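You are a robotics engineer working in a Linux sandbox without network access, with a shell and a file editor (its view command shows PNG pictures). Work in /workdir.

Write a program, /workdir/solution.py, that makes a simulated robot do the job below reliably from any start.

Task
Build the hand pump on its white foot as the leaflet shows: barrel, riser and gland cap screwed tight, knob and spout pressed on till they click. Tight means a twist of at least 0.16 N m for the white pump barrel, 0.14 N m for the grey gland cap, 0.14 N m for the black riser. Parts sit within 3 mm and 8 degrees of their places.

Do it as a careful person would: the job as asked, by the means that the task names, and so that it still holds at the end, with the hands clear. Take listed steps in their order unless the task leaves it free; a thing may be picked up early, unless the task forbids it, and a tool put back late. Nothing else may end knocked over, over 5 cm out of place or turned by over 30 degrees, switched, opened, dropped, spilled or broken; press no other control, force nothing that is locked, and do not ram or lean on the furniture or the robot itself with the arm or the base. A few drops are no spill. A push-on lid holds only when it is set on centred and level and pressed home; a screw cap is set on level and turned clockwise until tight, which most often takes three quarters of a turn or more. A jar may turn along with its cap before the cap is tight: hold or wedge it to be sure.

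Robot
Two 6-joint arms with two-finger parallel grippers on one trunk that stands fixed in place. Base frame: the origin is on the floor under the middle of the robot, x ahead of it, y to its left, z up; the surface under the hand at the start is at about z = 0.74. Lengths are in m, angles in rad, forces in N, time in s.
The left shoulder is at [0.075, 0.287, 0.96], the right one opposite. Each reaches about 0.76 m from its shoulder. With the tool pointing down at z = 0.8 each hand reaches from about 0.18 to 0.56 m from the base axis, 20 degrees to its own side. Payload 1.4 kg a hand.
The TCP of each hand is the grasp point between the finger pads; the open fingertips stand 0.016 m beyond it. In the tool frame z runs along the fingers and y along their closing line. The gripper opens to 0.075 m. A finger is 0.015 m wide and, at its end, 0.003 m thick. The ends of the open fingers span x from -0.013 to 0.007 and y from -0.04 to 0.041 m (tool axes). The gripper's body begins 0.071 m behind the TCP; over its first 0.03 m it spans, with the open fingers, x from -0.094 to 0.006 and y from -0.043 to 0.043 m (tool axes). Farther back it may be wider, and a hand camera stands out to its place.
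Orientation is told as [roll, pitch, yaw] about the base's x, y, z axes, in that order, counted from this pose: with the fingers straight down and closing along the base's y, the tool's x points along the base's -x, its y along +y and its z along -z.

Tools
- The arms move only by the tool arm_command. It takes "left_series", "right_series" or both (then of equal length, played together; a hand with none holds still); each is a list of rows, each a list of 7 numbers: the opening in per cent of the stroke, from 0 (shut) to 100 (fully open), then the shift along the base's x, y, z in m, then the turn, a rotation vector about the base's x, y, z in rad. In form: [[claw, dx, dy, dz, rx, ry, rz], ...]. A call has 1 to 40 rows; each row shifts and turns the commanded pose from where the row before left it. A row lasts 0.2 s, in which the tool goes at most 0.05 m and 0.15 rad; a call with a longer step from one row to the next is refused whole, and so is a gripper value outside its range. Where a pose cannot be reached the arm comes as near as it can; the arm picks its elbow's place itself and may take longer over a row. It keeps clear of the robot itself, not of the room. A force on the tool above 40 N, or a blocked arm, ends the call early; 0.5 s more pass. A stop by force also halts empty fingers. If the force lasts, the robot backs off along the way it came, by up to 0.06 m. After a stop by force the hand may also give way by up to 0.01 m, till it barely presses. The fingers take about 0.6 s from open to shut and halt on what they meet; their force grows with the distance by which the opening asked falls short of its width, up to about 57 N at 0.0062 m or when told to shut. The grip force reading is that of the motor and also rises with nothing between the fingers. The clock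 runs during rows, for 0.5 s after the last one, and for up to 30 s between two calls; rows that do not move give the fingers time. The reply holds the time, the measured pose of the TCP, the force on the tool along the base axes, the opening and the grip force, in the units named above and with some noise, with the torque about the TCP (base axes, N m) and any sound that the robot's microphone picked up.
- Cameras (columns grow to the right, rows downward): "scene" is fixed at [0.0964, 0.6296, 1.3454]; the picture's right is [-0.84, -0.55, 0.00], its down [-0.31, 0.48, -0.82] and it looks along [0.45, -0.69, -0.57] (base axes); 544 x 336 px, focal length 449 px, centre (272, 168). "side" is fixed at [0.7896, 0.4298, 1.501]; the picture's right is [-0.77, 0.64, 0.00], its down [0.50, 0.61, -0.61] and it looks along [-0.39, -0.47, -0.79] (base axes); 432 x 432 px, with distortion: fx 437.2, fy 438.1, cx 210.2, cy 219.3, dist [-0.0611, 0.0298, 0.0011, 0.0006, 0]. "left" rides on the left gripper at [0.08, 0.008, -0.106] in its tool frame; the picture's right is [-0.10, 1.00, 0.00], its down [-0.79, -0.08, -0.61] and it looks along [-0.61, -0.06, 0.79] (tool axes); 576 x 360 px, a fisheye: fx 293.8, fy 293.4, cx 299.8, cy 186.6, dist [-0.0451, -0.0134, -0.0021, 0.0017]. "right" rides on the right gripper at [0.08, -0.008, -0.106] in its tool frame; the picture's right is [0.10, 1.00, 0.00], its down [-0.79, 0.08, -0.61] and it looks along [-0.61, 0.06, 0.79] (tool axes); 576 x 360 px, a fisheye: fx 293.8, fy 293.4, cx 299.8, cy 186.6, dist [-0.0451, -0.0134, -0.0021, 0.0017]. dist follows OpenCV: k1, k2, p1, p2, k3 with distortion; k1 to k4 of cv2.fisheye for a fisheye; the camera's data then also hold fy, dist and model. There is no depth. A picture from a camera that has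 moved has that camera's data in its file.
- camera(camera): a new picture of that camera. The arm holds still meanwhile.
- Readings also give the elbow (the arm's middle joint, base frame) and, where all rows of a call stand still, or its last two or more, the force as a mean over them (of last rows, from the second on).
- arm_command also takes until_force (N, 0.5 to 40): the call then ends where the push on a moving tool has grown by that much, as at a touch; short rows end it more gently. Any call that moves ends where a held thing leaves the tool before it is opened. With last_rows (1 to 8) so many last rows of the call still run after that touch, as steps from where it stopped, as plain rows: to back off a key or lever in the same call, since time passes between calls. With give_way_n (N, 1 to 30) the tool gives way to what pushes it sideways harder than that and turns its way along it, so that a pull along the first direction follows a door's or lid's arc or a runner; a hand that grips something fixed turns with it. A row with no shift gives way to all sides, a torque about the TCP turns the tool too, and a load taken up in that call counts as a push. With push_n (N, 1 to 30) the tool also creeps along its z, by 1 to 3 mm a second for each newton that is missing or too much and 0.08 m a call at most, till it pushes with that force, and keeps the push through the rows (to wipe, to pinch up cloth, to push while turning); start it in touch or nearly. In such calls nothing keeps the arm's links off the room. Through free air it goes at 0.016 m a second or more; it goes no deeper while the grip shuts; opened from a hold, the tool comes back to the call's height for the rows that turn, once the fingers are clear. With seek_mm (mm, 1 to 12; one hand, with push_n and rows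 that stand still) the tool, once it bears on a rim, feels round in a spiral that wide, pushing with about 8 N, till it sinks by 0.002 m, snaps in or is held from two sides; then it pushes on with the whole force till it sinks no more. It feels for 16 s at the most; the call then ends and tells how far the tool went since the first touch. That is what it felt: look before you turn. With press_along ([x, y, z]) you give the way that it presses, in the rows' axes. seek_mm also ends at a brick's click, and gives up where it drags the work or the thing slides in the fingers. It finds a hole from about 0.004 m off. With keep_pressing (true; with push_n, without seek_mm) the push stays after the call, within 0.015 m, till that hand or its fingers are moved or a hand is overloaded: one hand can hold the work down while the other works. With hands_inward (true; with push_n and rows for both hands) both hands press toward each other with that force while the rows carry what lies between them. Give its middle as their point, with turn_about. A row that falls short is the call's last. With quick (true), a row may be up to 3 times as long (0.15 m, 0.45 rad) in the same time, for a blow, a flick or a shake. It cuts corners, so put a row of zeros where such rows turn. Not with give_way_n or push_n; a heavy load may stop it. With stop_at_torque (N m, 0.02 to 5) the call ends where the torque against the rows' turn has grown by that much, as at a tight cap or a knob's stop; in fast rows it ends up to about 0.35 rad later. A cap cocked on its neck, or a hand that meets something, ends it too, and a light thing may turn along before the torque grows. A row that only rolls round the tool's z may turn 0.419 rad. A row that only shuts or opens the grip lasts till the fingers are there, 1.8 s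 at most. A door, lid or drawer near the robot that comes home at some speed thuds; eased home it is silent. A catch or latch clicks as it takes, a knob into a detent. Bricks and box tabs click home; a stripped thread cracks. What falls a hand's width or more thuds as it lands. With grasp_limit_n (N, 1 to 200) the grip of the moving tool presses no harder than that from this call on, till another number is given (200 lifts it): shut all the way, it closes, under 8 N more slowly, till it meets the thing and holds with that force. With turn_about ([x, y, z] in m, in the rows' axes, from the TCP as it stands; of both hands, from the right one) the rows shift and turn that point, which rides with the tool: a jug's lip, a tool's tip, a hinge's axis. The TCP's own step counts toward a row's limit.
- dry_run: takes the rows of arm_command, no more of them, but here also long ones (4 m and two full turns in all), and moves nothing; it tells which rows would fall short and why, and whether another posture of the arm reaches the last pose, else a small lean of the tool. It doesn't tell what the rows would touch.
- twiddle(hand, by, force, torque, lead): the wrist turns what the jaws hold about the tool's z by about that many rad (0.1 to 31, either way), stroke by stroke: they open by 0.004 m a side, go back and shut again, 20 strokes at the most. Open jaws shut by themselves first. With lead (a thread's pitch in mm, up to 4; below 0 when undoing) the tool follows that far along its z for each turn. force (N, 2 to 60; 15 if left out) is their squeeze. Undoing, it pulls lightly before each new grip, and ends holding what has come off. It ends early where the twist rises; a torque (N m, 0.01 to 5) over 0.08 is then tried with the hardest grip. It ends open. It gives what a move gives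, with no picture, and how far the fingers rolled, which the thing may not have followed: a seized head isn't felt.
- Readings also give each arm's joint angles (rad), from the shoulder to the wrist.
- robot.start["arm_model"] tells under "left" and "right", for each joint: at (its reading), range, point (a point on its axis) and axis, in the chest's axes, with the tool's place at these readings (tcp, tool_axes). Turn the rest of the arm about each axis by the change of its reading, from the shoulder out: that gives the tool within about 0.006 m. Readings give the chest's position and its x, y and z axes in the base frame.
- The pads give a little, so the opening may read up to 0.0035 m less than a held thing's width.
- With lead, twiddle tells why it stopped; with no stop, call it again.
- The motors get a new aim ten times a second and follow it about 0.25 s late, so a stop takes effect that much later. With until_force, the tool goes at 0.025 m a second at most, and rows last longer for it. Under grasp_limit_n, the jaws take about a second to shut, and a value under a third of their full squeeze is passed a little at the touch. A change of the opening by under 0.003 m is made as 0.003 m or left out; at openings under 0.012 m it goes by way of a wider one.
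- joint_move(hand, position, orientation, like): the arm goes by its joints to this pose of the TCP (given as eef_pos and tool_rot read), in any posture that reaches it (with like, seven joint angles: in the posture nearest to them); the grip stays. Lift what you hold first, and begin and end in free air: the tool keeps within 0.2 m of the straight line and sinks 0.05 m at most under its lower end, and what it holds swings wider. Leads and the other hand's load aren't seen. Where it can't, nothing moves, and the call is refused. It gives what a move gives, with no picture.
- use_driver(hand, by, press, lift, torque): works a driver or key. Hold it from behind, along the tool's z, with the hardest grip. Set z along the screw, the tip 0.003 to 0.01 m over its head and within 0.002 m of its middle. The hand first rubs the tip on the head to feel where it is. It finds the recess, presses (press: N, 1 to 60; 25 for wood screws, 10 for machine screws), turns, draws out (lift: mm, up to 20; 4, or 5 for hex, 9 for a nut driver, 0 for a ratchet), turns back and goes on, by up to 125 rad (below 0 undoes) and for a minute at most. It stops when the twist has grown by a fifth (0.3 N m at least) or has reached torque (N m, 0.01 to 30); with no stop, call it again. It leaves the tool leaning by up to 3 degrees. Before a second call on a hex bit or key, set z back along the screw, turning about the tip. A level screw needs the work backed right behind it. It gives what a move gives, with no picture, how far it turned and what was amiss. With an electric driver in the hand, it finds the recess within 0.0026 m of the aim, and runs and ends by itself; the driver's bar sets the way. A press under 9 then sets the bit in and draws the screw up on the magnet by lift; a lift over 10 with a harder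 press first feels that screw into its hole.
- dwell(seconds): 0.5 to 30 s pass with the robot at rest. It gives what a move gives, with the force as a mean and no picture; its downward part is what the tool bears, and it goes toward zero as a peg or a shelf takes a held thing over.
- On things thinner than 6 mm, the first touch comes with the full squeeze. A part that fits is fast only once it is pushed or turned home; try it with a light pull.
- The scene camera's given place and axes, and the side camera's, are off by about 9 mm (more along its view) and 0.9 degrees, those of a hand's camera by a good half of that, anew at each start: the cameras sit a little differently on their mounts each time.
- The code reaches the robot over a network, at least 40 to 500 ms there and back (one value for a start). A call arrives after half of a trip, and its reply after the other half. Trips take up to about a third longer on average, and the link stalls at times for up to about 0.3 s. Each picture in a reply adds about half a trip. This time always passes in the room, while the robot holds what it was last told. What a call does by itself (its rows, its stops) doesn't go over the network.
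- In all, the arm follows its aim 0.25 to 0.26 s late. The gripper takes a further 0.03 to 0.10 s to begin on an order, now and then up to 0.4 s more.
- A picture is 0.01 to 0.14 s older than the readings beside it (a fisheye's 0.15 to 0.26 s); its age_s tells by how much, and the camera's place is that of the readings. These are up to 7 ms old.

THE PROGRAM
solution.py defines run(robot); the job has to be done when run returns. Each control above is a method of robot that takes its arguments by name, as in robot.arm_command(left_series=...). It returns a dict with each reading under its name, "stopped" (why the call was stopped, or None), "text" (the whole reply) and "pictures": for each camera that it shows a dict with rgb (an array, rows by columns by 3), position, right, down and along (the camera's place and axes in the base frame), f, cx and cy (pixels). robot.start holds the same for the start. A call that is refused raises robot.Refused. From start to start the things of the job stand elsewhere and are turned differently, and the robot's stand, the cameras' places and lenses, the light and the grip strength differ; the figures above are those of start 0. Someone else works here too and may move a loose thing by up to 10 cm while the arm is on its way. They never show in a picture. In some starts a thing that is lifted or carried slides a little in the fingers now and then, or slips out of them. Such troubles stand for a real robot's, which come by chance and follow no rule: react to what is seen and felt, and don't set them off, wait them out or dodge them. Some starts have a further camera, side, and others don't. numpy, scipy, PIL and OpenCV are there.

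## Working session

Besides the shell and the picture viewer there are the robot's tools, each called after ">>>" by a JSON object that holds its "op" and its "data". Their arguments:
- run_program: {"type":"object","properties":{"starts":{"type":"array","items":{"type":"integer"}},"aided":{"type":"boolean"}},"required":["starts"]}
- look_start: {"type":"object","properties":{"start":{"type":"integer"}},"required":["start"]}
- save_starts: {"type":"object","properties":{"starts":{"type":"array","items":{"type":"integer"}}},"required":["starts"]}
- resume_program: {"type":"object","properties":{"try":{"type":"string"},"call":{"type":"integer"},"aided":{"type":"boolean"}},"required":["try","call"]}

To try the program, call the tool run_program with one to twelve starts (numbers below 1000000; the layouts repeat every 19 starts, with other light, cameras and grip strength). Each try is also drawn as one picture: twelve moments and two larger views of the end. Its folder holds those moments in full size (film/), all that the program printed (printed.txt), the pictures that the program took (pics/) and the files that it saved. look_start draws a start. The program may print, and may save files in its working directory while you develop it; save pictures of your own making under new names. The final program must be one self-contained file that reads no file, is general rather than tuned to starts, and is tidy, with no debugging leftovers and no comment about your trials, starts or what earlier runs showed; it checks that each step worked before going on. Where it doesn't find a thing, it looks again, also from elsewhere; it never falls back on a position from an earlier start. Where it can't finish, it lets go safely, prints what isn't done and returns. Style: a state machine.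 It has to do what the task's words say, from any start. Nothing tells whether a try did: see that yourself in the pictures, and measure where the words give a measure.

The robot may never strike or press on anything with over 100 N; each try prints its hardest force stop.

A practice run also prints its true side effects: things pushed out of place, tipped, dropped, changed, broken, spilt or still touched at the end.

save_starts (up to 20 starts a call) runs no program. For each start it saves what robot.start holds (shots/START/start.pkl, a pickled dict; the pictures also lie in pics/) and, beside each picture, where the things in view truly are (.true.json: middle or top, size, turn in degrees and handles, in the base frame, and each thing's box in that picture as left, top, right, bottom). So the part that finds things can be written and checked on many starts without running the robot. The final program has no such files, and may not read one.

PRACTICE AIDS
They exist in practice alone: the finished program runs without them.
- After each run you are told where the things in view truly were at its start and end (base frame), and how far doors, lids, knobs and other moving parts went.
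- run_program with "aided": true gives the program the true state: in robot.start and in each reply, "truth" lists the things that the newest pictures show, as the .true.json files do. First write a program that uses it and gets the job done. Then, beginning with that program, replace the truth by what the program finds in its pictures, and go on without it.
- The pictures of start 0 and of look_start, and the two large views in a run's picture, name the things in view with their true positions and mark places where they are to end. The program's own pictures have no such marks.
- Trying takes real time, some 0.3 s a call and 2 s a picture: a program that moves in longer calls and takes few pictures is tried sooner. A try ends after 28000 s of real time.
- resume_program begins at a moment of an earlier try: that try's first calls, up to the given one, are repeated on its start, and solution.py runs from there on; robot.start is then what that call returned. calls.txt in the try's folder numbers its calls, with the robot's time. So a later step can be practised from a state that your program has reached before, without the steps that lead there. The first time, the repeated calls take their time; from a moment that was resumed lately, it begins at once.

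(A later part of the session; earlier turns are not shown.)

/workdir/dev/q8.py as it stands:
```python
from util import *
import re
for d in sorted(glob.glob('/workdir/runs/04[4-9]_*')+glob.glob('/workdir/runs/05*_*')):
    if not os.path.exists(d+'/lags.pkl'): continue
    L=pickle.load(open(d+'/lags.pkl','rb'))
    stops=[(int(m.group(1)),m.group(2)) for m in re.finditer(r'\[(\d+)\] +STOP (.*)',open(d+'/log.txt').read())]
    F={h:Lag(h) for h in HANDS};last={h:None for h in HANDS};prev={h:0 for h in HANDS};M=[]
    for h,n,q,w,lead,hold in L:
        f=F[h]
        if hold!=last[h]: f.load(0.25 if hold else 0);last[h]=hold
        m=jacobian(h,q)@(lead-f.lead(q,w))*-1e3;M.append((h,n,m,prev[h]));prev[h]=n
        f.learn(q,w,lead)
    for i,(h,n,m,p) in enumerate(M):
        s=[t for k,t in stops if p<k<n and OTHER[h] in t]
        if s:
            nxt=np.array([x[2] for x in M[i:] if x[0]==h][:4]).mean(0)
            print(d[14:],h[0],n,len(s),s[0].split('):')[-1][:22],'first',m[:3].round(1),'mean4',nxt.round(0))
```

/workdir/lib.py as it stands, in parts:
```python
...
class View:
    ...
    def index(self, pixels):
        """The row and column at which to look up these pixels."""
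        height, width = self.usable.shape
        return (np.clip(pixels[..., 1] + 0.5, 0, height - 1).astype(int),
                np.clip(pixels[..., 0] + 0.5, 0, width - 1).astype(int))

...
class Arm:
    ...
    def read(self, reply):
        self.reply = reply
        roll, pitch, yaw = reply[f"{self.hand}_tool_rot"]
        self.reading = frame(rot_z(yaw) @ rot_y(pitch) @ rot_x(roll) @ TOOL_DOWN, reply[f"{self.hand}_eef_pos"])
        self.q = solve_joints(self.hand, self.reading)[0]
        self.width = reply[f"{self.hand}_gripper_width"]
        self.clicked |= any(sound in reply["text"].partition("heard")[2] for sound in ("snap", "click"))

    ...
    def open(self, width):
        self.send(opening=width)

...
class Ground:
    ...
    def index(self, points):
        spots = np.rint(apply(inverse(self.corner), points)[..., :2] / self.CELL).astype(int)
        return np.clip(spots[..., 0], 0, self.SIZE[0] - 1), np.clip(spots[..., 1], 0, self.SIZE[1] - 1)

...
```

>>> {"op": "run_program", "data": {"starts": [226,215,208,223,211,213]}}

```text
start 226: the program ran to its end; ended at 1817 s after 756 calls; force stops 0; side effects: none; picture: runs/053_start226/film.png
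truly, at the start (base frame, m): green strainer middle [0.376, 0.023, 0.751], turned 49.0 degrees; red inlet valve middle [0.378, -0.145, 0.751], turned 141.0 degrees; yellow outlet valve middle [0.5, -0.168, 0.751], turned -163.0 degrees; pump plunger middle [0.569, 0.213, 0.782], turned -42.0 degrees; white pump barrel middle [0.397, 0.141, 0.764], turned 147.0 degrees; black riser middle [0.512, -0.263, 0.757], turned -166.0 degrees; grey gland cap middle [0.456, 0.243, 0.749], turned -149.0 degrees; blue pump knob middle [0.529, 0.147, 0.753], turned 165.0 degrees; swivel spout middle [0.329, -0.331, 0.748], turned 180.0 degrees; black dust cap middle [0.405, -0.415, 0.75], turned -90.0 degrees; round charger middle [0.485, -0.42, 0.757], turned -90.0 degrees; red blade fuse middle [0.385, -0.497, 0.754], turned -90.0 degrees; battery voltmeter middle [0.56, -0.42, 0.754], turned -90.0 degrees; leaflet middle [0.715, -0.013, 0.873], turned -89.0 degrees
truly, at the end (base frame, m): green strainer middle [0.489, 0.019, 0.781], turned 60.0 degrees; red inlet valve middle [0.489, 0.019, 0.79], turned 156.0 degrees; yellow outlet valve middle [0.49, -0.065, 0.782], turned 132.0 degrees; pump plunger middle [0.49, 0.02, 0.853], turned -63.0 degrees; white pump barrel middle [0.49, 0.02, 0.813], turned -120.0 degrees; black riser middle [0.49, -0.065, 0.796], turned -73.0 degrees; grey gland cap middle [0.49, 0.02, 0.852], turned 172.0 degrees; blue pump knob middle [0.49, 0.02, 0.896], turned 150.0 degrees; swivel spout middle [0.469, -0.066, 0.854], turned -88.0 degrees; black dust cap middle [0.405, -0.415, 0.75], turned -90.0 degrees; red blade fuse middle [0.385, -0.497, 0.754], turned -90.0 degrees; round charger middle [0.485, -0.42, 0.757], turned -90.0 degrees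; blue blade fuse middle [0.385, -0.545, 0.754], turned -90.0 degrees; battery voltmeter middle [0.56, -0.42, 0.754], turned -90.0 degrees; orange blade fuse middle [0.385, -0.593, 0.754], turned -90.0 degrees; switch panel fascia middle [0.52, -0.63, 0.782], turned -90.0 degrees

start 215: the program ran to its end; ended at 1882 s after 756 calls; force stops 0; side effects: none; picture: runs/053_start215/film.png
truly, at the start (base frame, m): green strainer middle [0.385, 0.028, 0.751], turned -105.0 degrees; red inlet valve middle [0.552, -0.107, 0.751], turned -162.0 degrees; yellow outlet valve middle [0.445, -0.232, 0.751], turned -90.0 degrees; pump plunger middle [0.359, 0.13, 0.782], turned 154.0 degrees; white pump barrel middle [0.473, 0.287, 0.764], turned -138.0 degrees; black riser middle [0.609, 0.002, 0.757], turned -104.0 degrees; grey gland cap middle [0.593, 0.195, 0.749], turned -146.0 degrees; blue pump knob middle [0.377, 0.21, 0.753], turned -162.0 degrees; swivel spout middle [0.448, -0.07, 0.748], turned 151.0 degrees; blue blade fuse middle [0.385, -0.445, 0.754], turned -90.0 degrees; red blade fuse middle [0.385, -0.397, 0.754], turned -90.0 degrees; orange blade fuse middle [0.385, -0.493, 0.754], turned -90.0 degrees; black dust cap middle [0.405, -0.315, 0.75], turned -90.0 degrees; round charger middle [0.485, -0.32, 0.757], turned -90.0 degrees; switch panel fascia middle [0.52, -0.53, 0.782], turned -90.0 degrees; battery voltmeter middle [0.56, -0.32, 0.754], turned -90.0 degrees
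truly, at the end (base frame, m): green strainer middle [0.49, 0.12, 0.781], turned -30.0 degrees; red inlet valve middle [0.49, 0.121, 0.79], turned -179.0 degrees; yellow outlet valve middle [0.49, 0.035, 0.782], turned -47.0 degrees; pump plunger middle [0.49, 0.12, 0.853], turned 167.0 degrees; white pump barrel middle [0.49, 0.12, 0.813], turned 82.0 degrees; black riser middle [0.49, 0.035, 0.796], turned 137.0 degrees; grey gland cap middle [0.49, 0.12, 0.852], turned -163.0 degrees; blue pump knob middle [0.49, 0.12, 0.896], turned -179.0 degrees; swivel spout middle [0.469, 0.035, 0.854], turned -90.0 degrees; red blade fuse middle [0.385, -0.397, 0.754], turned -90.0 degrees; blue blade fuse middle [0.385, -0.445, 0.754], turned -90.0 degrees; black dust cap middle [0.405, -0.315, 0.75], turned -90.0 degrees; orange blade fuse middle [0.385, -0.493, 0.754], turned -90.0 degrees; round charger middle [0.485, -0.32, 0.757], turned -90.0 degrees; switch panel fascia middle [0.52, -0.53, 0.782], turned -90.0 degrees; battery voltmeter middle [0.56, -0.32, 0.754], turned -90.0 degrees

start 208: the program ran to its end; ended at 1836 s after 766 calls; force stops 0; side effects: none; picture: runs/053_start208/film.png
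truly, at the start (base frame, m): green strainer middle [0.599, 0.203, 0.751], turned -91.0 degrees; red inlet valve middle [0.39, 0.09, 0.751], turned 148.0 degrees; yellow outlet valve middle [0.338, -0.045, 0.751], turned 162.0 degrees; pump plunger middle [0.616, 0.054, 0.782], turned 110.0 degrees; white pump barrel middle [0.57, 0.271, 0.764], turned -171.0 degrees; black riser middle [0.597, -0.201, 0.757], turned 54.0 degrees; grey gland cap middle [0.344, 0.362, 0.749], turned -62.0 degrees; blue pump knob middle [0.33, 0.057, 0.753], turned 140.0 degrees; swivel spout middle [0.506, -0.068, 0.748], turned 147.0 degrees; red blade fuse middle [0.385, -0.397, 0.754], turned -90.0 degrees; blue blade fuse middle [0.385, -0.445, 0.754], turned -90.0 degrees; orange blade fuse middle [0.385, -0.493, 0.754], turned -90.0 degrees; black dust cap middle [0.405, -0.315, 0.75], turned -90.0 degrees; round charger middle [0.485, -0.32, 0.757], turned -90.0 degrees; switch panel fascia middle [0.52, -0.53, 0.782], turned -90.0 degrees; battery voltmeter middle [0.56, -0.32, 0.754], turned -90.0 degrees
truly, at the end (base frame, m): green strainer middle [0.49, 0.12, 0.781], turned -101.0 degrees; red inlet valve middle [0.49, 0.12, 0.79], turned 118.0 degrees; yellow outlet valve middle [0.491, 0.035, 0.782], turned 151.0 degrees; pump plunger middle [0.49, 0.119, 0.853], turned 110.0 degrees; white pump barrel middle [0.49, 0.12, 0.813], turned -144.0 degrees; black riser middle [0.49, 0.035, 0.796], turned 134.0 degrees; grey gland cap middle [0.49, 0.12, 0.852], turned -106.0 degrees; blue pump knob middle [0.49, 0.119, 0.896], turned 155.0 degrees; swivel spout middle [0.469, 0.035, 0.854], turned -92.0 degrees; red blade fuse middle [0.385, -0.397, 0.754], turned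 -90.0 degrees; blue blade fuse middle [0.385, -0.445, 0.754], turned -90.0 degrees; black dust cap middle [0.405, -0.315, 0.75], turned -90.0 degrees; orange blade fuse middle [0.385, -0.493, 0.754], turned -90.0 degrees; round charger middle [0.485, -0.32, 0.757], turned -90.0 degrees; switch panel fascia middle [0.52, -0.53, 0.782], turned -90.0 degrees; battery voltmeter middle [0.56, -0.32, 0.754], turned -90.0 degrees

start 223: the program ran to its end; ended at 2084 s after 771 calls; force stops 0; side effects: none; picture: runs/053_start223/film.png
truly, at the start (base frame, m): green strainer middle [0.35, 0.399, 0.751], turned -105.0 degrees; red inlet valve middle [0.536, -0.201, 0.751], turned -128.0 degrees; yellow outlet valve middle [0.465, -0.137, 0.751], turned 96.0 degrees; pump plunger middle [0.491, 0.33, 0.782], turned 21.0 degrees; white pump barrel middle [0.637, 0.181, 0.764], turned 139.0 degrees; black riser middle [0.541, -0.093, 0.757], turned -148.0 degrees; grey gland cap middle [0.395, 0.069, 0.749], turned 43.0 degrees; blue pump knob middle [0.381, 0.342, 0.753], turned 98.0 degrees; swivel spout middle [0.383, -0.229, 0.748], turned -52.0 degrees; blue blade fuse middle [0.385, -0.445, 0.754], turned -90.0 degrees; red blade fuse middle [0.385, -0.397, 0.754], turned -90.0 degrees; orange blade fuse middle [0.385, -0.493, 0.754], turned -90.0 degrees; black dust cap middle [0.405, -0.315, 0.75], turned -90.0 degrees; round charger middle [0.485, -0.32, 0.757], turned -90.0 degrees; switch panel fascia middle [0.52, -0.53, 0.782], turned -90.0 degrees; battery voltmeter middle [0.56, -0.32, 0.754], turned -90.0 degrees
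truly, at the end (base frame, m): green strainer middle [0.489, 0.12, 0.781], turned 153.0 degrees; red inlet valve middle [0.489, 0.12, 0.79], turned -19.0 degrees; yellow outlet valve middle [0.489, 0.034, 0.782], turned 96.0 degrees; pump plunger middle [0.49, 0.12, 0.853], turned -11.0 degrees; white pump barrel middle [0.49, 0.12, 0.813], turned -134.0 degrees; black riser middle [0.49, 0.035, 0.796], turned -73.0 degrees; grey gland cap middle [0.49, 0.12, 0.852], turned 40.0 degrees; blue pump knob middle [0.49, 0.12, 0.896], turned 72.0 degrees; swivel spout middle [0.469, 0.035, 0.854], turned -89.0 degrees; red blade fuse middle [0.385, -0.397, 0.754], turned -90.0 degrees; blue blade fuse middle [0.385, -0.445, 0.754], turned -90.0 degrees; black dust cap middle [0.405, -0.315, 0.75], turned -90.0 degrees; orange blade fuse middle [0.385, -0.493, 0.754], turned -90.0 degrees; round charger middle [0.485, -0.32, 0.757], turned -90.0 degrees; switch panel fascia middle [0.52, -0.53, 0.782], turned -90.0 degrees; battery voltmeter middle [0.56, -0.32, 0.754], turned -90.0 degrees

start 211: the program ran to its end; ended at 2115 s after 796 calls; force stops 0; side effects: none; picture: runs/053_start211/film.png
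truly, at the start (base frame, m): green strainer middle [0.589, 0.021, 0.751], turned 178.0 degrees; red inlet valve middle [0.538, -0.233, 0.751], turned 53.0 degrees; yellow outlet valve middle [0.297, -0.117, 0.751], turned 31.0 degrees; pump plunger middle [0.687, -0.165, 0.782], turned 155.0 degrees; white pump barrel middle [0.384, -0.055, 0.764], turned -128.0 degrees; black riser middle [0.394, -0.253, 0.757], turned -149.0 degrees; grey gland cap middle [0.527, 0.049, 0.749], turned -46.0 degrees; blue pump knob middle [0.659, 0.086, 0.753], turned 115.0 degrees; swivel spout middle [0.427, -0.345, 0.748], turned 101.0 degrees; round charger middle [0.187, -0.428, 0.757], turned -135.0 degrees; black dust cap middle [0.134, -0.368, 0.75], turned -135.0 degrees; battery voltmeter middle [0.24, -0.481, 0.754], turned -135.0 degrees; leaflet middle [0.626, -0.448, 0.873], turned -129.0 degrees
truly, at the end (base frame, m): green strainer middle [0.502, -0.119, 0.781], turned 163.0 degrees; red inlet valve middle [0.503, -0.119, 0.79], turned 81.0 degrees; yellow outlet valve middle [0.441, -0.18, 0.782], turned 11.0 degrees; pump plunger middle [0.502, -0.12, 0.853], turned 163.0 degrees; white pump barrel middle [0.502, -0.12, 0.813], turned 105.0 degrees; black riser middle [0.442, -0.18, 0.796], turned -58.0 degrees; grey gland cap middle [0.502, -0.12, 0.852], turned -48.0 degrees; blue pump knob middle [0.502, -0.12, 0.896], turned 82.0 degrees; swivel spout middle [0.427, -0.166, 0.854], turned -134.0 degrees; battery voltmeter middle [0.24, -0.481, 0.754], turned -135.0 degrees; round charger middle [0.187, -0.428, 0.757], turned -135.0 degrees; leaflet middle [0.626, -0.448, 0.873], turned -129.0 degrees; black dust cap middle [0.134, -0.368, 0.75],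 turned -135.0 degrees; leaflet middle [0.268, -0.763, 0.873], turned -135.0 degrees; switch panel fascia middle [0.064, -0.601, 0.782], turned -135.0 degrees

start 213: the program ran to its end; ended at 2294 s after 862 calls; force stops 0; side effects: none; picture: runs/053_start213/film.png
truly, at the start (base frame, m): green strainer middle [0.442, -0.293, 0.751], turned -146.0 degrees; red inlet valve middle [0.443, 0.001, 0.751], turned -95.0 degrees; yellow outlet valve middle [0.498, 0.075, 0.751], turned -94.0 degrees; pump plunger middle [0.565, 0.147, 0.782], turned 143.0 degrees; white pump barrel middle [0.745, 0.23, 0.764], turned 174.0 degrees; black riser middle [0.433, -0.195, 0.757], turned 48.0 degrees; grey gland cap middle [0.452, -0.058, 0.749], turned 177.0 degrees; blue pump knob middle [0.498, 0.158, 0.753], turned 85.0 degrees; swivel spout middle [0.508, -0.305, 0.748], turned -54.0 degrees; red blade fuse middle [0.485, -0.497, 0.754], turned -90.0 degrees; blue blade fuse middle [0.485, -0.545, 0.754], turned -90.0 degrees; orange blade fuse middle [0.485, -0.593, 0.754], turned -90.0 degrees; black dust cap middle [0.505, -0.415, 0.75], turned -90.0 degrees; round charger middle [0.585, -0.42, 0.757], turned -90.0 degrees; switch panel fascia middle [0.62, -0.63, 0.782], turned -90.0 degrees
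truly, at the end (base frame, m): green strainer middle [0.59, 0.019, 0.781], turned -121.0 degrees; red inlet valve middle [0.589, 0.019, 0.79], turned -83.0 degrees; yellow outlet valve middle [0.59, -0.064, 0.782], turned -95.0 degrees; pump plunger middle [0.589, 0.02, 0.853], turned 129.0 degrees; white pump barrel middle [0.59, 0.02, 0.813], turned -124.0 degrees; black riser middle [0.59, -0.065, 0.796], turned 104.0 degrees; grey gland cap middle [0.59, 0.02, 0.852], turned 176.0 degrees; blue pump knob middle [0.589, 0.02, 0.896], turned 67.0 degrees; swivel spout middle [0.569, -0.065, 0.854], turned -91.0 degrees; black dust cap middle [0.505, -0.415, 0.75], turned -90.0 degrees; red blade fuse middle [0.485, -0.497, 0.754], turned -90.0 degrees; blue blade fuse middle [0.485, -0.545, 0.754], turned -90.0 degrees; round charger middle [0.585, -0.42, 0.757], turned -90.0 degrees; orange blade fuse middle [0.485, -0.593, 0.754], turned -90.0 degrees; battery voltmeter middle [0.66, -0.42, 0.754], turned -90.0 degrees; switch panel fascia middle [0.62, -0.63, 0.782], turned -90.0 degrees
```

```bash
cd /workdir && python dev/sm.py 053 | cut -c1-900; cat runs/053_*/printed.txt | head; cd dev; python q8.py | grep ^053; cp -r ../src ../src_v53
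```

```text
053_start208 .77 .84 .76 .84 .77 .65 .51 .69 .53 #0 p1 #1 p1 #2 p1 #3a #3b #3c #3d #3e #3f p1 s12 #4 dn p4 s12 #5 p1 #6 p4 s12 #7 p1 *snap #8 p1 swivel s1 [750 it isn't home] *snap END todo 0
053_start211 .78 .83 .78 .80 .75 .62 .67 .62 .57 #0 p1 #1 p1 #2 p1 #3a #3b #3c #3d #3e #3f p1 s12 #4 p1 s12 #5 p1 #6 p9 [533 it doesn't go in ] p2 s12 #7 p1 b b b *snap #8 p1 [759 it doesn't go all the way in] p1 *snap END todo 0
053_start213 .69 .84 .77 .84 .82 .67 .76 .69 #0 p1 #1 p1 #2 p1 #3a hunt:spout 0.54 #3b #3c #3d #3e #3f dn p2 s14 #4 [339 it is no longer there ] hunt:riser 0.65 dn p1 s13 #5 p1 #6 p2 s14 #7 p1 b b b *snap #8 dn p1 swivel s1 [830 it isn't home] swivel s1 [843 it isn't home] b *snap END todo 0
053_start215 .73 .82 .70 .81 .82 .72 .67 .74 .52 #0 p1 #1 p1 #2 p1 #3a #3b #3c #3d #3e #3f p1 s12 #4 p1 s12 #5 p1 #6 p2 s12 #7 p1 b b b *snap #8 p1 swivel s1 [740 it isn't home] *snap END todo 0
053_start223 .68 .84 .77 .83 .77 .68 .71 .62 #0 [61 no free way for the arm ] p1 #1 p1 #2 p1 #3a hunt:spout 0.60 #3b #3c #3d #3e #3f p1 s12 #4 p1 [329 it isn't home] p1 s12 #5 p1 #6 p3 s12 #7 p1 *snap #8 <729 STOP ['left hand out o> p3 *snap END todo 0
053_start226 .75 .78 .79 .82 .76 .71 .66 .69 #0 p1 #1 p1 #2 p1 #3a hunt:spout 0.55 #3b #3c #3d #3e #3f p1 s12 #4 p1 s12 #5 p1 #6 p4 s12 #7 p1 *snap #8 p1 [707 it doesn't go all the way in] p1 swivel s1 [743 it isn't home] *snap END todo 0
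053_start211 r 726 3  the arm was blocked;  first [1.8 0.4 0.1] mean4 [-1.  0.  0. -1.  4.  2.]
053_start213 l 800 3  the arm was blocked;  first [-0.  -1.8  2.2] mean4 [ 1. -0.  1. -0. -6. -3.]
053_start215 l 685 3  the arm was blocked;  first [-1.2  0.5 -1.3] mean4 [ 0. -0.  0.  2. -1.  1.]
053_start223 r 734 1 ['left hand out of rea first [-0.9 -0.4 -0.7] mean4 [-1. -0. -1. -0.  2.  3.]
```

```bash
cd /workdir && s(){ echo "== $1"; awk -F'[][]' -v a=$2 -v b=$3 '$2>=a && $2<=b' runs/$1/log.txt | cut -c1-200; }; s 053_start211 745 780; s 053_start226 692 725;  s 053_start223 55 70; s 053_start223 305 365
```

```text
== 053_start211
[747]   hold 0.548 [ 1.3 -0.2 -3.1  4.9 -0.5  1.6] foot [False, True]
[747] SET_IN spout  |r t70 z44 ->seat
[752]   hold 0.515 [-0.5  0.3  0.9 -0.1  0.2 -0.1] foot [False, True]
[752]   lowest 2
[752]   opening [-0.44 -1.02]
[755]   settle [ 0.4 -0.2  0.2] [ 0.9 -0.8 87.5] [-0.1  0. ]
[757]   push 4 [ 0.3 -0.6 78.7] [-0.1 -0.3] [4.2 2.1 0. ]
[757]   in [ 0.3 -0.6 78.7] [-0.1 -0.3]
[759]   push 4 [ 0.   0.8 72.2] [-0.4 -0.3] [3.2 1.1 2. ]
[759] TROUBLE it doesn't go all the way in 
[759] RECOVER spout 
[762]   hold 0.537 [-0.3 -0.1  0.6 -1.2 -1.6 -0.5] foot [False]
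[762] SET_IN spout  |r t69 z44 ->seat
[767]   hold 0.5 [ 0.1 -0.4 -0.2  3.2  1.6  1.8] foot [False, True]
[767] SET_IN spout  |r t70 z44 ->seat
[772]   hold 0.51 [ 0.3  0.3 -0.7 -1.3 -0.4 -0.9] foot [False, True]
[772]   lowest 2
[772]   opening [-0.37 -0.76]
[773]   settle [ 0.3 -0.2  0.1] [ 0.7 -0.7 87.4] [-0.1  0. ]
[774]   in [ 0.9  1.1 78.5] [-0.4 -0.7]
[776]   push 4 [ 0.4  0.8 66.9] [-0.3 -0. ] [2.2 1.1 3.2]
[779] VERIFY spout 
[780]   built 0.60 136 [ 0.4  0.3 66.7] [-0.7 -0.2] yaw -176
== 053_start226
[692]   grip 38 10.6 29.9
[694]   hold 0.601 [ 1.3  1.  -0.9  3.7 -0.   1. ] foot [True]
[694] SET_IN spout  |r t70 z37 ->seat
[700]   hold 0.596 [-1.1 -0.2  1.6 -1.5 -0.2  0.3] foot [True, True]
[700]   lowest 2
[700]   opening [0.43 0.17]
[704]   settle [-0.4 -0.8 -1. ] [ 0.1 -0.7 86.2] [-0.  -0.1]
[705]   in [ 0.7 -1.  78.7] [0. 0.]
[707]   push 4 [ 0.6 -0.3 76.3] [ 1.1 -0.4] [-4.4  1.4  5.8]
[707] TROUBLE it doesn't go all the way in 
[707] RECOVER spout 
[709]   straight [-0.2 -0.2 -5.2]
[710]   hold 0.669 [-0.3 -0.1  0.7  1.4 -0.8 -0.4] foot [True]
[710] SET_IN spout  |r t71 z39 ->seat
[715]   hold 0.638 [ 0.7  0.  -1.2 -0.4  0.7 -0.1] foot [True, True]
[715]   lowest 2
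[715]   opening [ 0.36 -0.03]
[718]   settle [1.2 0.  0.9] [ 1.6  0.  88.1] [-0.  -0.1]
[719]   in [ 1.  -0.6 78.5] [0.2 0. ]
[721]   push 4 [ 0.1 -0.6 64.6] [0.3 0.3] [1.3 0.6 6.3]
[724] VERIFY spout 
[725]   built 0.63 144 [ 1.7 -0.5 65.3] [-2.3  0.7] yaw -163
== 053_start223
[60] foot [0.49 0.09] strainer 0.68 valve 0.84 valve 0.77 knob 0.83 barrel 0.77 plunger 0.68 cap 0.71 riser 0.62
[60] CK 0
[60] APPROACH strainer  |l t-10 z14 ->seat
[61] TROUBLE no free way for the arm 
[61] RECOVER strainer 
[61] APPROACH strainer  |l t40 z15 ->seat
[65]   settle [ 0.5 -1.6 -0.1] 
[69]   grip 38 28.9 35.1
[70]   straight [-2.6  2.1 -1.8]
== 053_start223
[305]   settle [-1.3  0.3  0.2] 
[309]   grip 38 25.5 34.9
[310]   straight [-2.4  1.8 -2.5]
[311]   hold 0.611 [-10.2   0.7   9.1  -1.2   2.5   0.3] foot [True]
[311] SET_IN riser  |r t66 z53 ->seat
[314]   hold 0.587 [ 0.   0.  -0.1 -0.  -0.2 -0. ] foot [True]
[314]   lowest 8
[315]   settle [-0.7  0.2  1.9] [ 0.1  0.7 50.5] [ 0.2 -1. ]
[316]   in [-0.7  0.6 38.4] [ 0.3 -0.3]
[318]   push 4 [-2.7  0.2 32.9] [0. 0.] [ 4.1 -1.2  2. ]
[321]   straight [-2.   1.6  1.1]
[321] VERIFY riser 
[322]   built 0.78 114 [-1.6  0.1 38.6] [-9.7 -6.5] yaw 120
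[325]   built 0.75 195 [-1.8 -0.4 41.7] [-9.  -7.5] yaw 119
[327]   built 0.73 325 [-1.7 -1.  41.6] [-9.1 -7.2] yaw 119
[329]   built 0.76 457 [-2.  -1.2 42. ] [-9.  -7.1] yaw 120
[329] NOTE it isn't home
[329] APPROACH riser  |r t30 z16 ->seat
[335]   settle [-0.4 -0.9 -0.3] 
[338]   straight [2.3 2.1 3. ]
[340]   grip 200 32.8 60.1
[341]   push 0  [-0.1  0.7  1. ]
[344]   hold 0.782 [-0.3  0.1  1.  -0.6  0.3  0.4] foot [True]
[344] SET_IN riser  |r t-1 z17 ->seat
[349]   hold 0.758 [-0.7  0.1  0.8 -1.1  0.4 -2. ] foot [True, True]
[349]   lowest 8
[351]   settle [-0.1 -0.2  0.5] [-0.3 -0.  49.1] [0.2 0. ]
[352]   in [ 0.1  0.9 38.1] [ 0.1 -0.1]
[354]   push 4 [-0.6  0.6 37.4] [0.4 0.1] [-2.1 -2.3  3.9]
[357] VERIFY riser 
[358]   built 0.77 131 [-0.2 -0.  37.8] [ 0.3 -0.1] yaw 120
[360]   built 0.75 262 [-0.1  0.  38.1] [ 0.3 -0.1] yaw 120
[360] SCREW riser 
```

```bash
cd /workdir && python - <<'E'
import glob,re
import numpy as np
for f in sorted(glob.glob('runs/04[6-9]*/log.txt')+glob.glob('runs/05*/log.txt')):
    t=open(f).read()
    if 'CK 6' not in t or 'CK 7' not in t: continue
    t=t[t.index('CK 6'):t.index('CK 7')];t=t[:t.index('VERIFY')] if 'VERIFY' in t else t
    o=[];op=None;n=0
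    for l in t.split('\n'):
        if 'SET_IN' in l: tag=l.split('|')[1][:10]
        if 'opening' in l: o.append('op%s'%re.sub(' +',' ',l.split('opening')[1]));n=0
        m=re.search(r'  in \[(.*?)\]',l)
        if m:
            v=np.array(m.group(1).split(),float);n+=1
            if v[2]<139 and v[2]>120: o.append('IN@%d %s'%(n,v[:2]))
        if 'TROUBLE' in l: o.append('X')
    print(f[5:-8],tag,*o)
E
```

```text
047_start176 l t39 z6 - op [-0.94 1.13] IN@1 [-1.2 -0.1] op [-0.34 0.96]
047_start177 l t19 z6 - op [-2.48 1.01] IN@3 [-0.5  0.4] op [-0.49 0.41]
047_start178 r t30 z7 - op [-0.73 0.1 ] IN@1 [-1.3  0. ] op [-0.7 -0.23]
047_start180 l t9 z3 -> op [-1.27 2.29] IN@3 [-1.3  0.3] op [-0.09 0.66]
047_start182 r t23 z5 - op [-0.82 -1.34] IN@1 [-0.6 -0.9] op [-0.7 -0.43]
048_start179 l t46 z7 - op [-0.58 0.98] IN@1 [-0.3  0.7] op [-0.3 0.89]
048_start183 l t9 z4 -> op [-3.19 1.64] X op [-1.5 1.14] IN@3 [0.2 0.4] op [0.71 0.29]
048_start184 l t40 z7 - op [-3.01 2.91] IN@2 [-2.1  2.6] op [-1.09 0.91]
048_start185 l t17 z4 - op [-3.63 2.32] IN@3 [-1.  1.] op [-0.11 0.55]
048_start198 r t40 z8 - op [-2.01 -2.27] IN@1 [-0.7 -2. ] op [-1.48 -0.63]
048_start199 l t9 z4 -> op [-2.54 2.08] IN@3 [-0.1 -0.1] op [-0.27 0.47]
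049_start185 l t18 z5 - op [-1.54 1.75] IN@2 [-11.8   5.9] op [-0.12 0.6 ]
049_start186 l t9 z3 -> op [-1.01 0.69] IN@3 [ 2.  -0.6] op [0.32 0.31]
049_start187 l t20 z6 - op [-3.37 2.89] IN@5 [0.9 0.3] op [-0.16 0.77]
049_start188 l t30 z6 - op [-2.02 1.85] IN@1 [ 0.6 -0.1] op [-0.24 0.27]
049_start189 l t9 z3 -> op [-1.79 2.74] IN@5 [ 1.5 -0.9] op [0.22 0.52]
049_start204 l t17 z6 - op [-2.22 1.84] IN@5 [ 0.6 -0.3] op [0.07 0.42]
050_start190 l t17 z4 - op [-1.39 4.98] IN@1 [-3.1  3.1] op [-0.29 0.68]
050_start191 l t39 z6 - op [-2.76 1.92] IN@1 [-3.5  1.1] op [-0.43 0.63]
050_start192 r t26 z5 - op [ 1.25 -0.74] IN@1 [-0.7  0.8] op [-0.55 -0.88]
050_start193 l t20 z5 - op [-2.57 1.49] IN@3 [-0.6 -1.2] op [-0.27 0.63]
050_start194 r t46 z11  op [-1.07 -1.49] IN@1 [-0.7 -0.3] op [-0.67 -0.82]
050_start195 l t40 z6 - op [-0.75 0.57] IN@1 [-1.4  1. ] op [-0.46 0.71]
051_start196 l t19 z6 - op [-3.1 2.08] IN@3 [-9.   4.6] op [-0.03 0.31]
051_start197 r t29 z5 - op [-0.84 -1.32] IN@1 [-0.7 -0.5] op [-0.59 -1.46]
051_start200 r t17 z4 - op [-2.97 -2.73] IN@5 [-0.1  0.5] op [ 0.12 -0.55]
051_start201 r t23 z5 - op [ 0.54 -1.44] IN@1 [-0.8 -2.2] op [ 0.09 -0.45]
051_start202 l t9 z2 -> op [-3. 3.31] X op [-2.23 0.28] IN@3 [ 1. -1.] op [0.33 0.28]
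051_start210 l t41 z7 - op [-2.23 1.19] IN@1 [-1.7  1.7] op [-1.25 0.53]
052_start203 r t47 z8 - op [-0.93 -1.4 ] IN@1 [-1.7 -0.6] op [-0.67 -0.59]
052_start205 l t8 z4 -> op [-4.99 2.22] X op [-2.74 2.21] IN@3 [-4.5  2.3] op [0.49 0.21]
052_start206 l t20 z5 - op [-2.04 2.83] IN@5 [ 1.7 -0.1] op [-0.18 0.66]
052_start207 l t29 z6 - op [-0.86 0.91] IN@1 [-0.   0.2] op [-0.5 0.77]
052_start217 r t40 z8 - op [-2.92 -1.68] IN@1 [-2.  -3.2] op [-1.45 -0.46]
052_start218 l t9 z3 -> op [-0.66 0.8 ] IN@1 [0.7 0.4] op [-0.34 0.28]
053_start208 l t9 z3 -> op [-2.75 1.85] IN@3 [1.  0.2] op [0.11 0.44]
053_start211 r t28 z8 - op [-2.9 -2.05] IN@1 [ 0.5 -1.8] op [-0.98 -0.55] X op [-2.01 -0.97] IN@1 [-0.2 -1.8] op [-0.83 -0.68]
053_start213 r t46 z9 - op [-0.45 -0.43] op [-0.69 -0.22]
053_start215 l t19 z4 - op [-2.09 0.61] IN@1 [-1.3 -0.2] op [-0.37 0.34]
053_start223 l t17 z6 - op [-0.57 1.71] IN@2 [1.2 1.1] op [0.07 0.58]
053_start226 l t30 z5 - op [-2.2 2.13] IN@3 [-0.9 -0.2] op [-0.3 0.63]
```

```bash
cd /workdir && ls && wc -l src/*.py && diff -rq src src_v53; grep -n "sight_opening" -r src | cut -c1-200
```

```text
__pycache__
build.py
crop.py
dev
e.py
ed.py
final_v1.py
final_v2.py
final_v3.py
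kin0.py
lib.py
log.txt
mont.py
pics
runs
shots
solution.py
src
src_v39
src_v46
src_v50
src_v53
start0
t1.py
t2.py
t3.py
t4.py
t5.py
t6.py
t7.py
t8.py
tab.py
up.py
v
   145 src/10_geometry.py
   205 src/20_shapes.py
   118 src/25_models.py
    75 src/27_parts.py
   187 src/30_vision.py
    76 src/40_arm.py
   288 src/45_motion.py
    86 src/50_foot.py
   116 src/55_colours.py
   143 src/60_finding.py
   400 src/70_bench.py
   368 src/75_planning.py
   439 src/80_job.py
  2646 total
src/80_job.py:202:            middle = bench.sight_opening(view, host)
src/70_bench.py:368:    def sight_opening(self, view, host):
```

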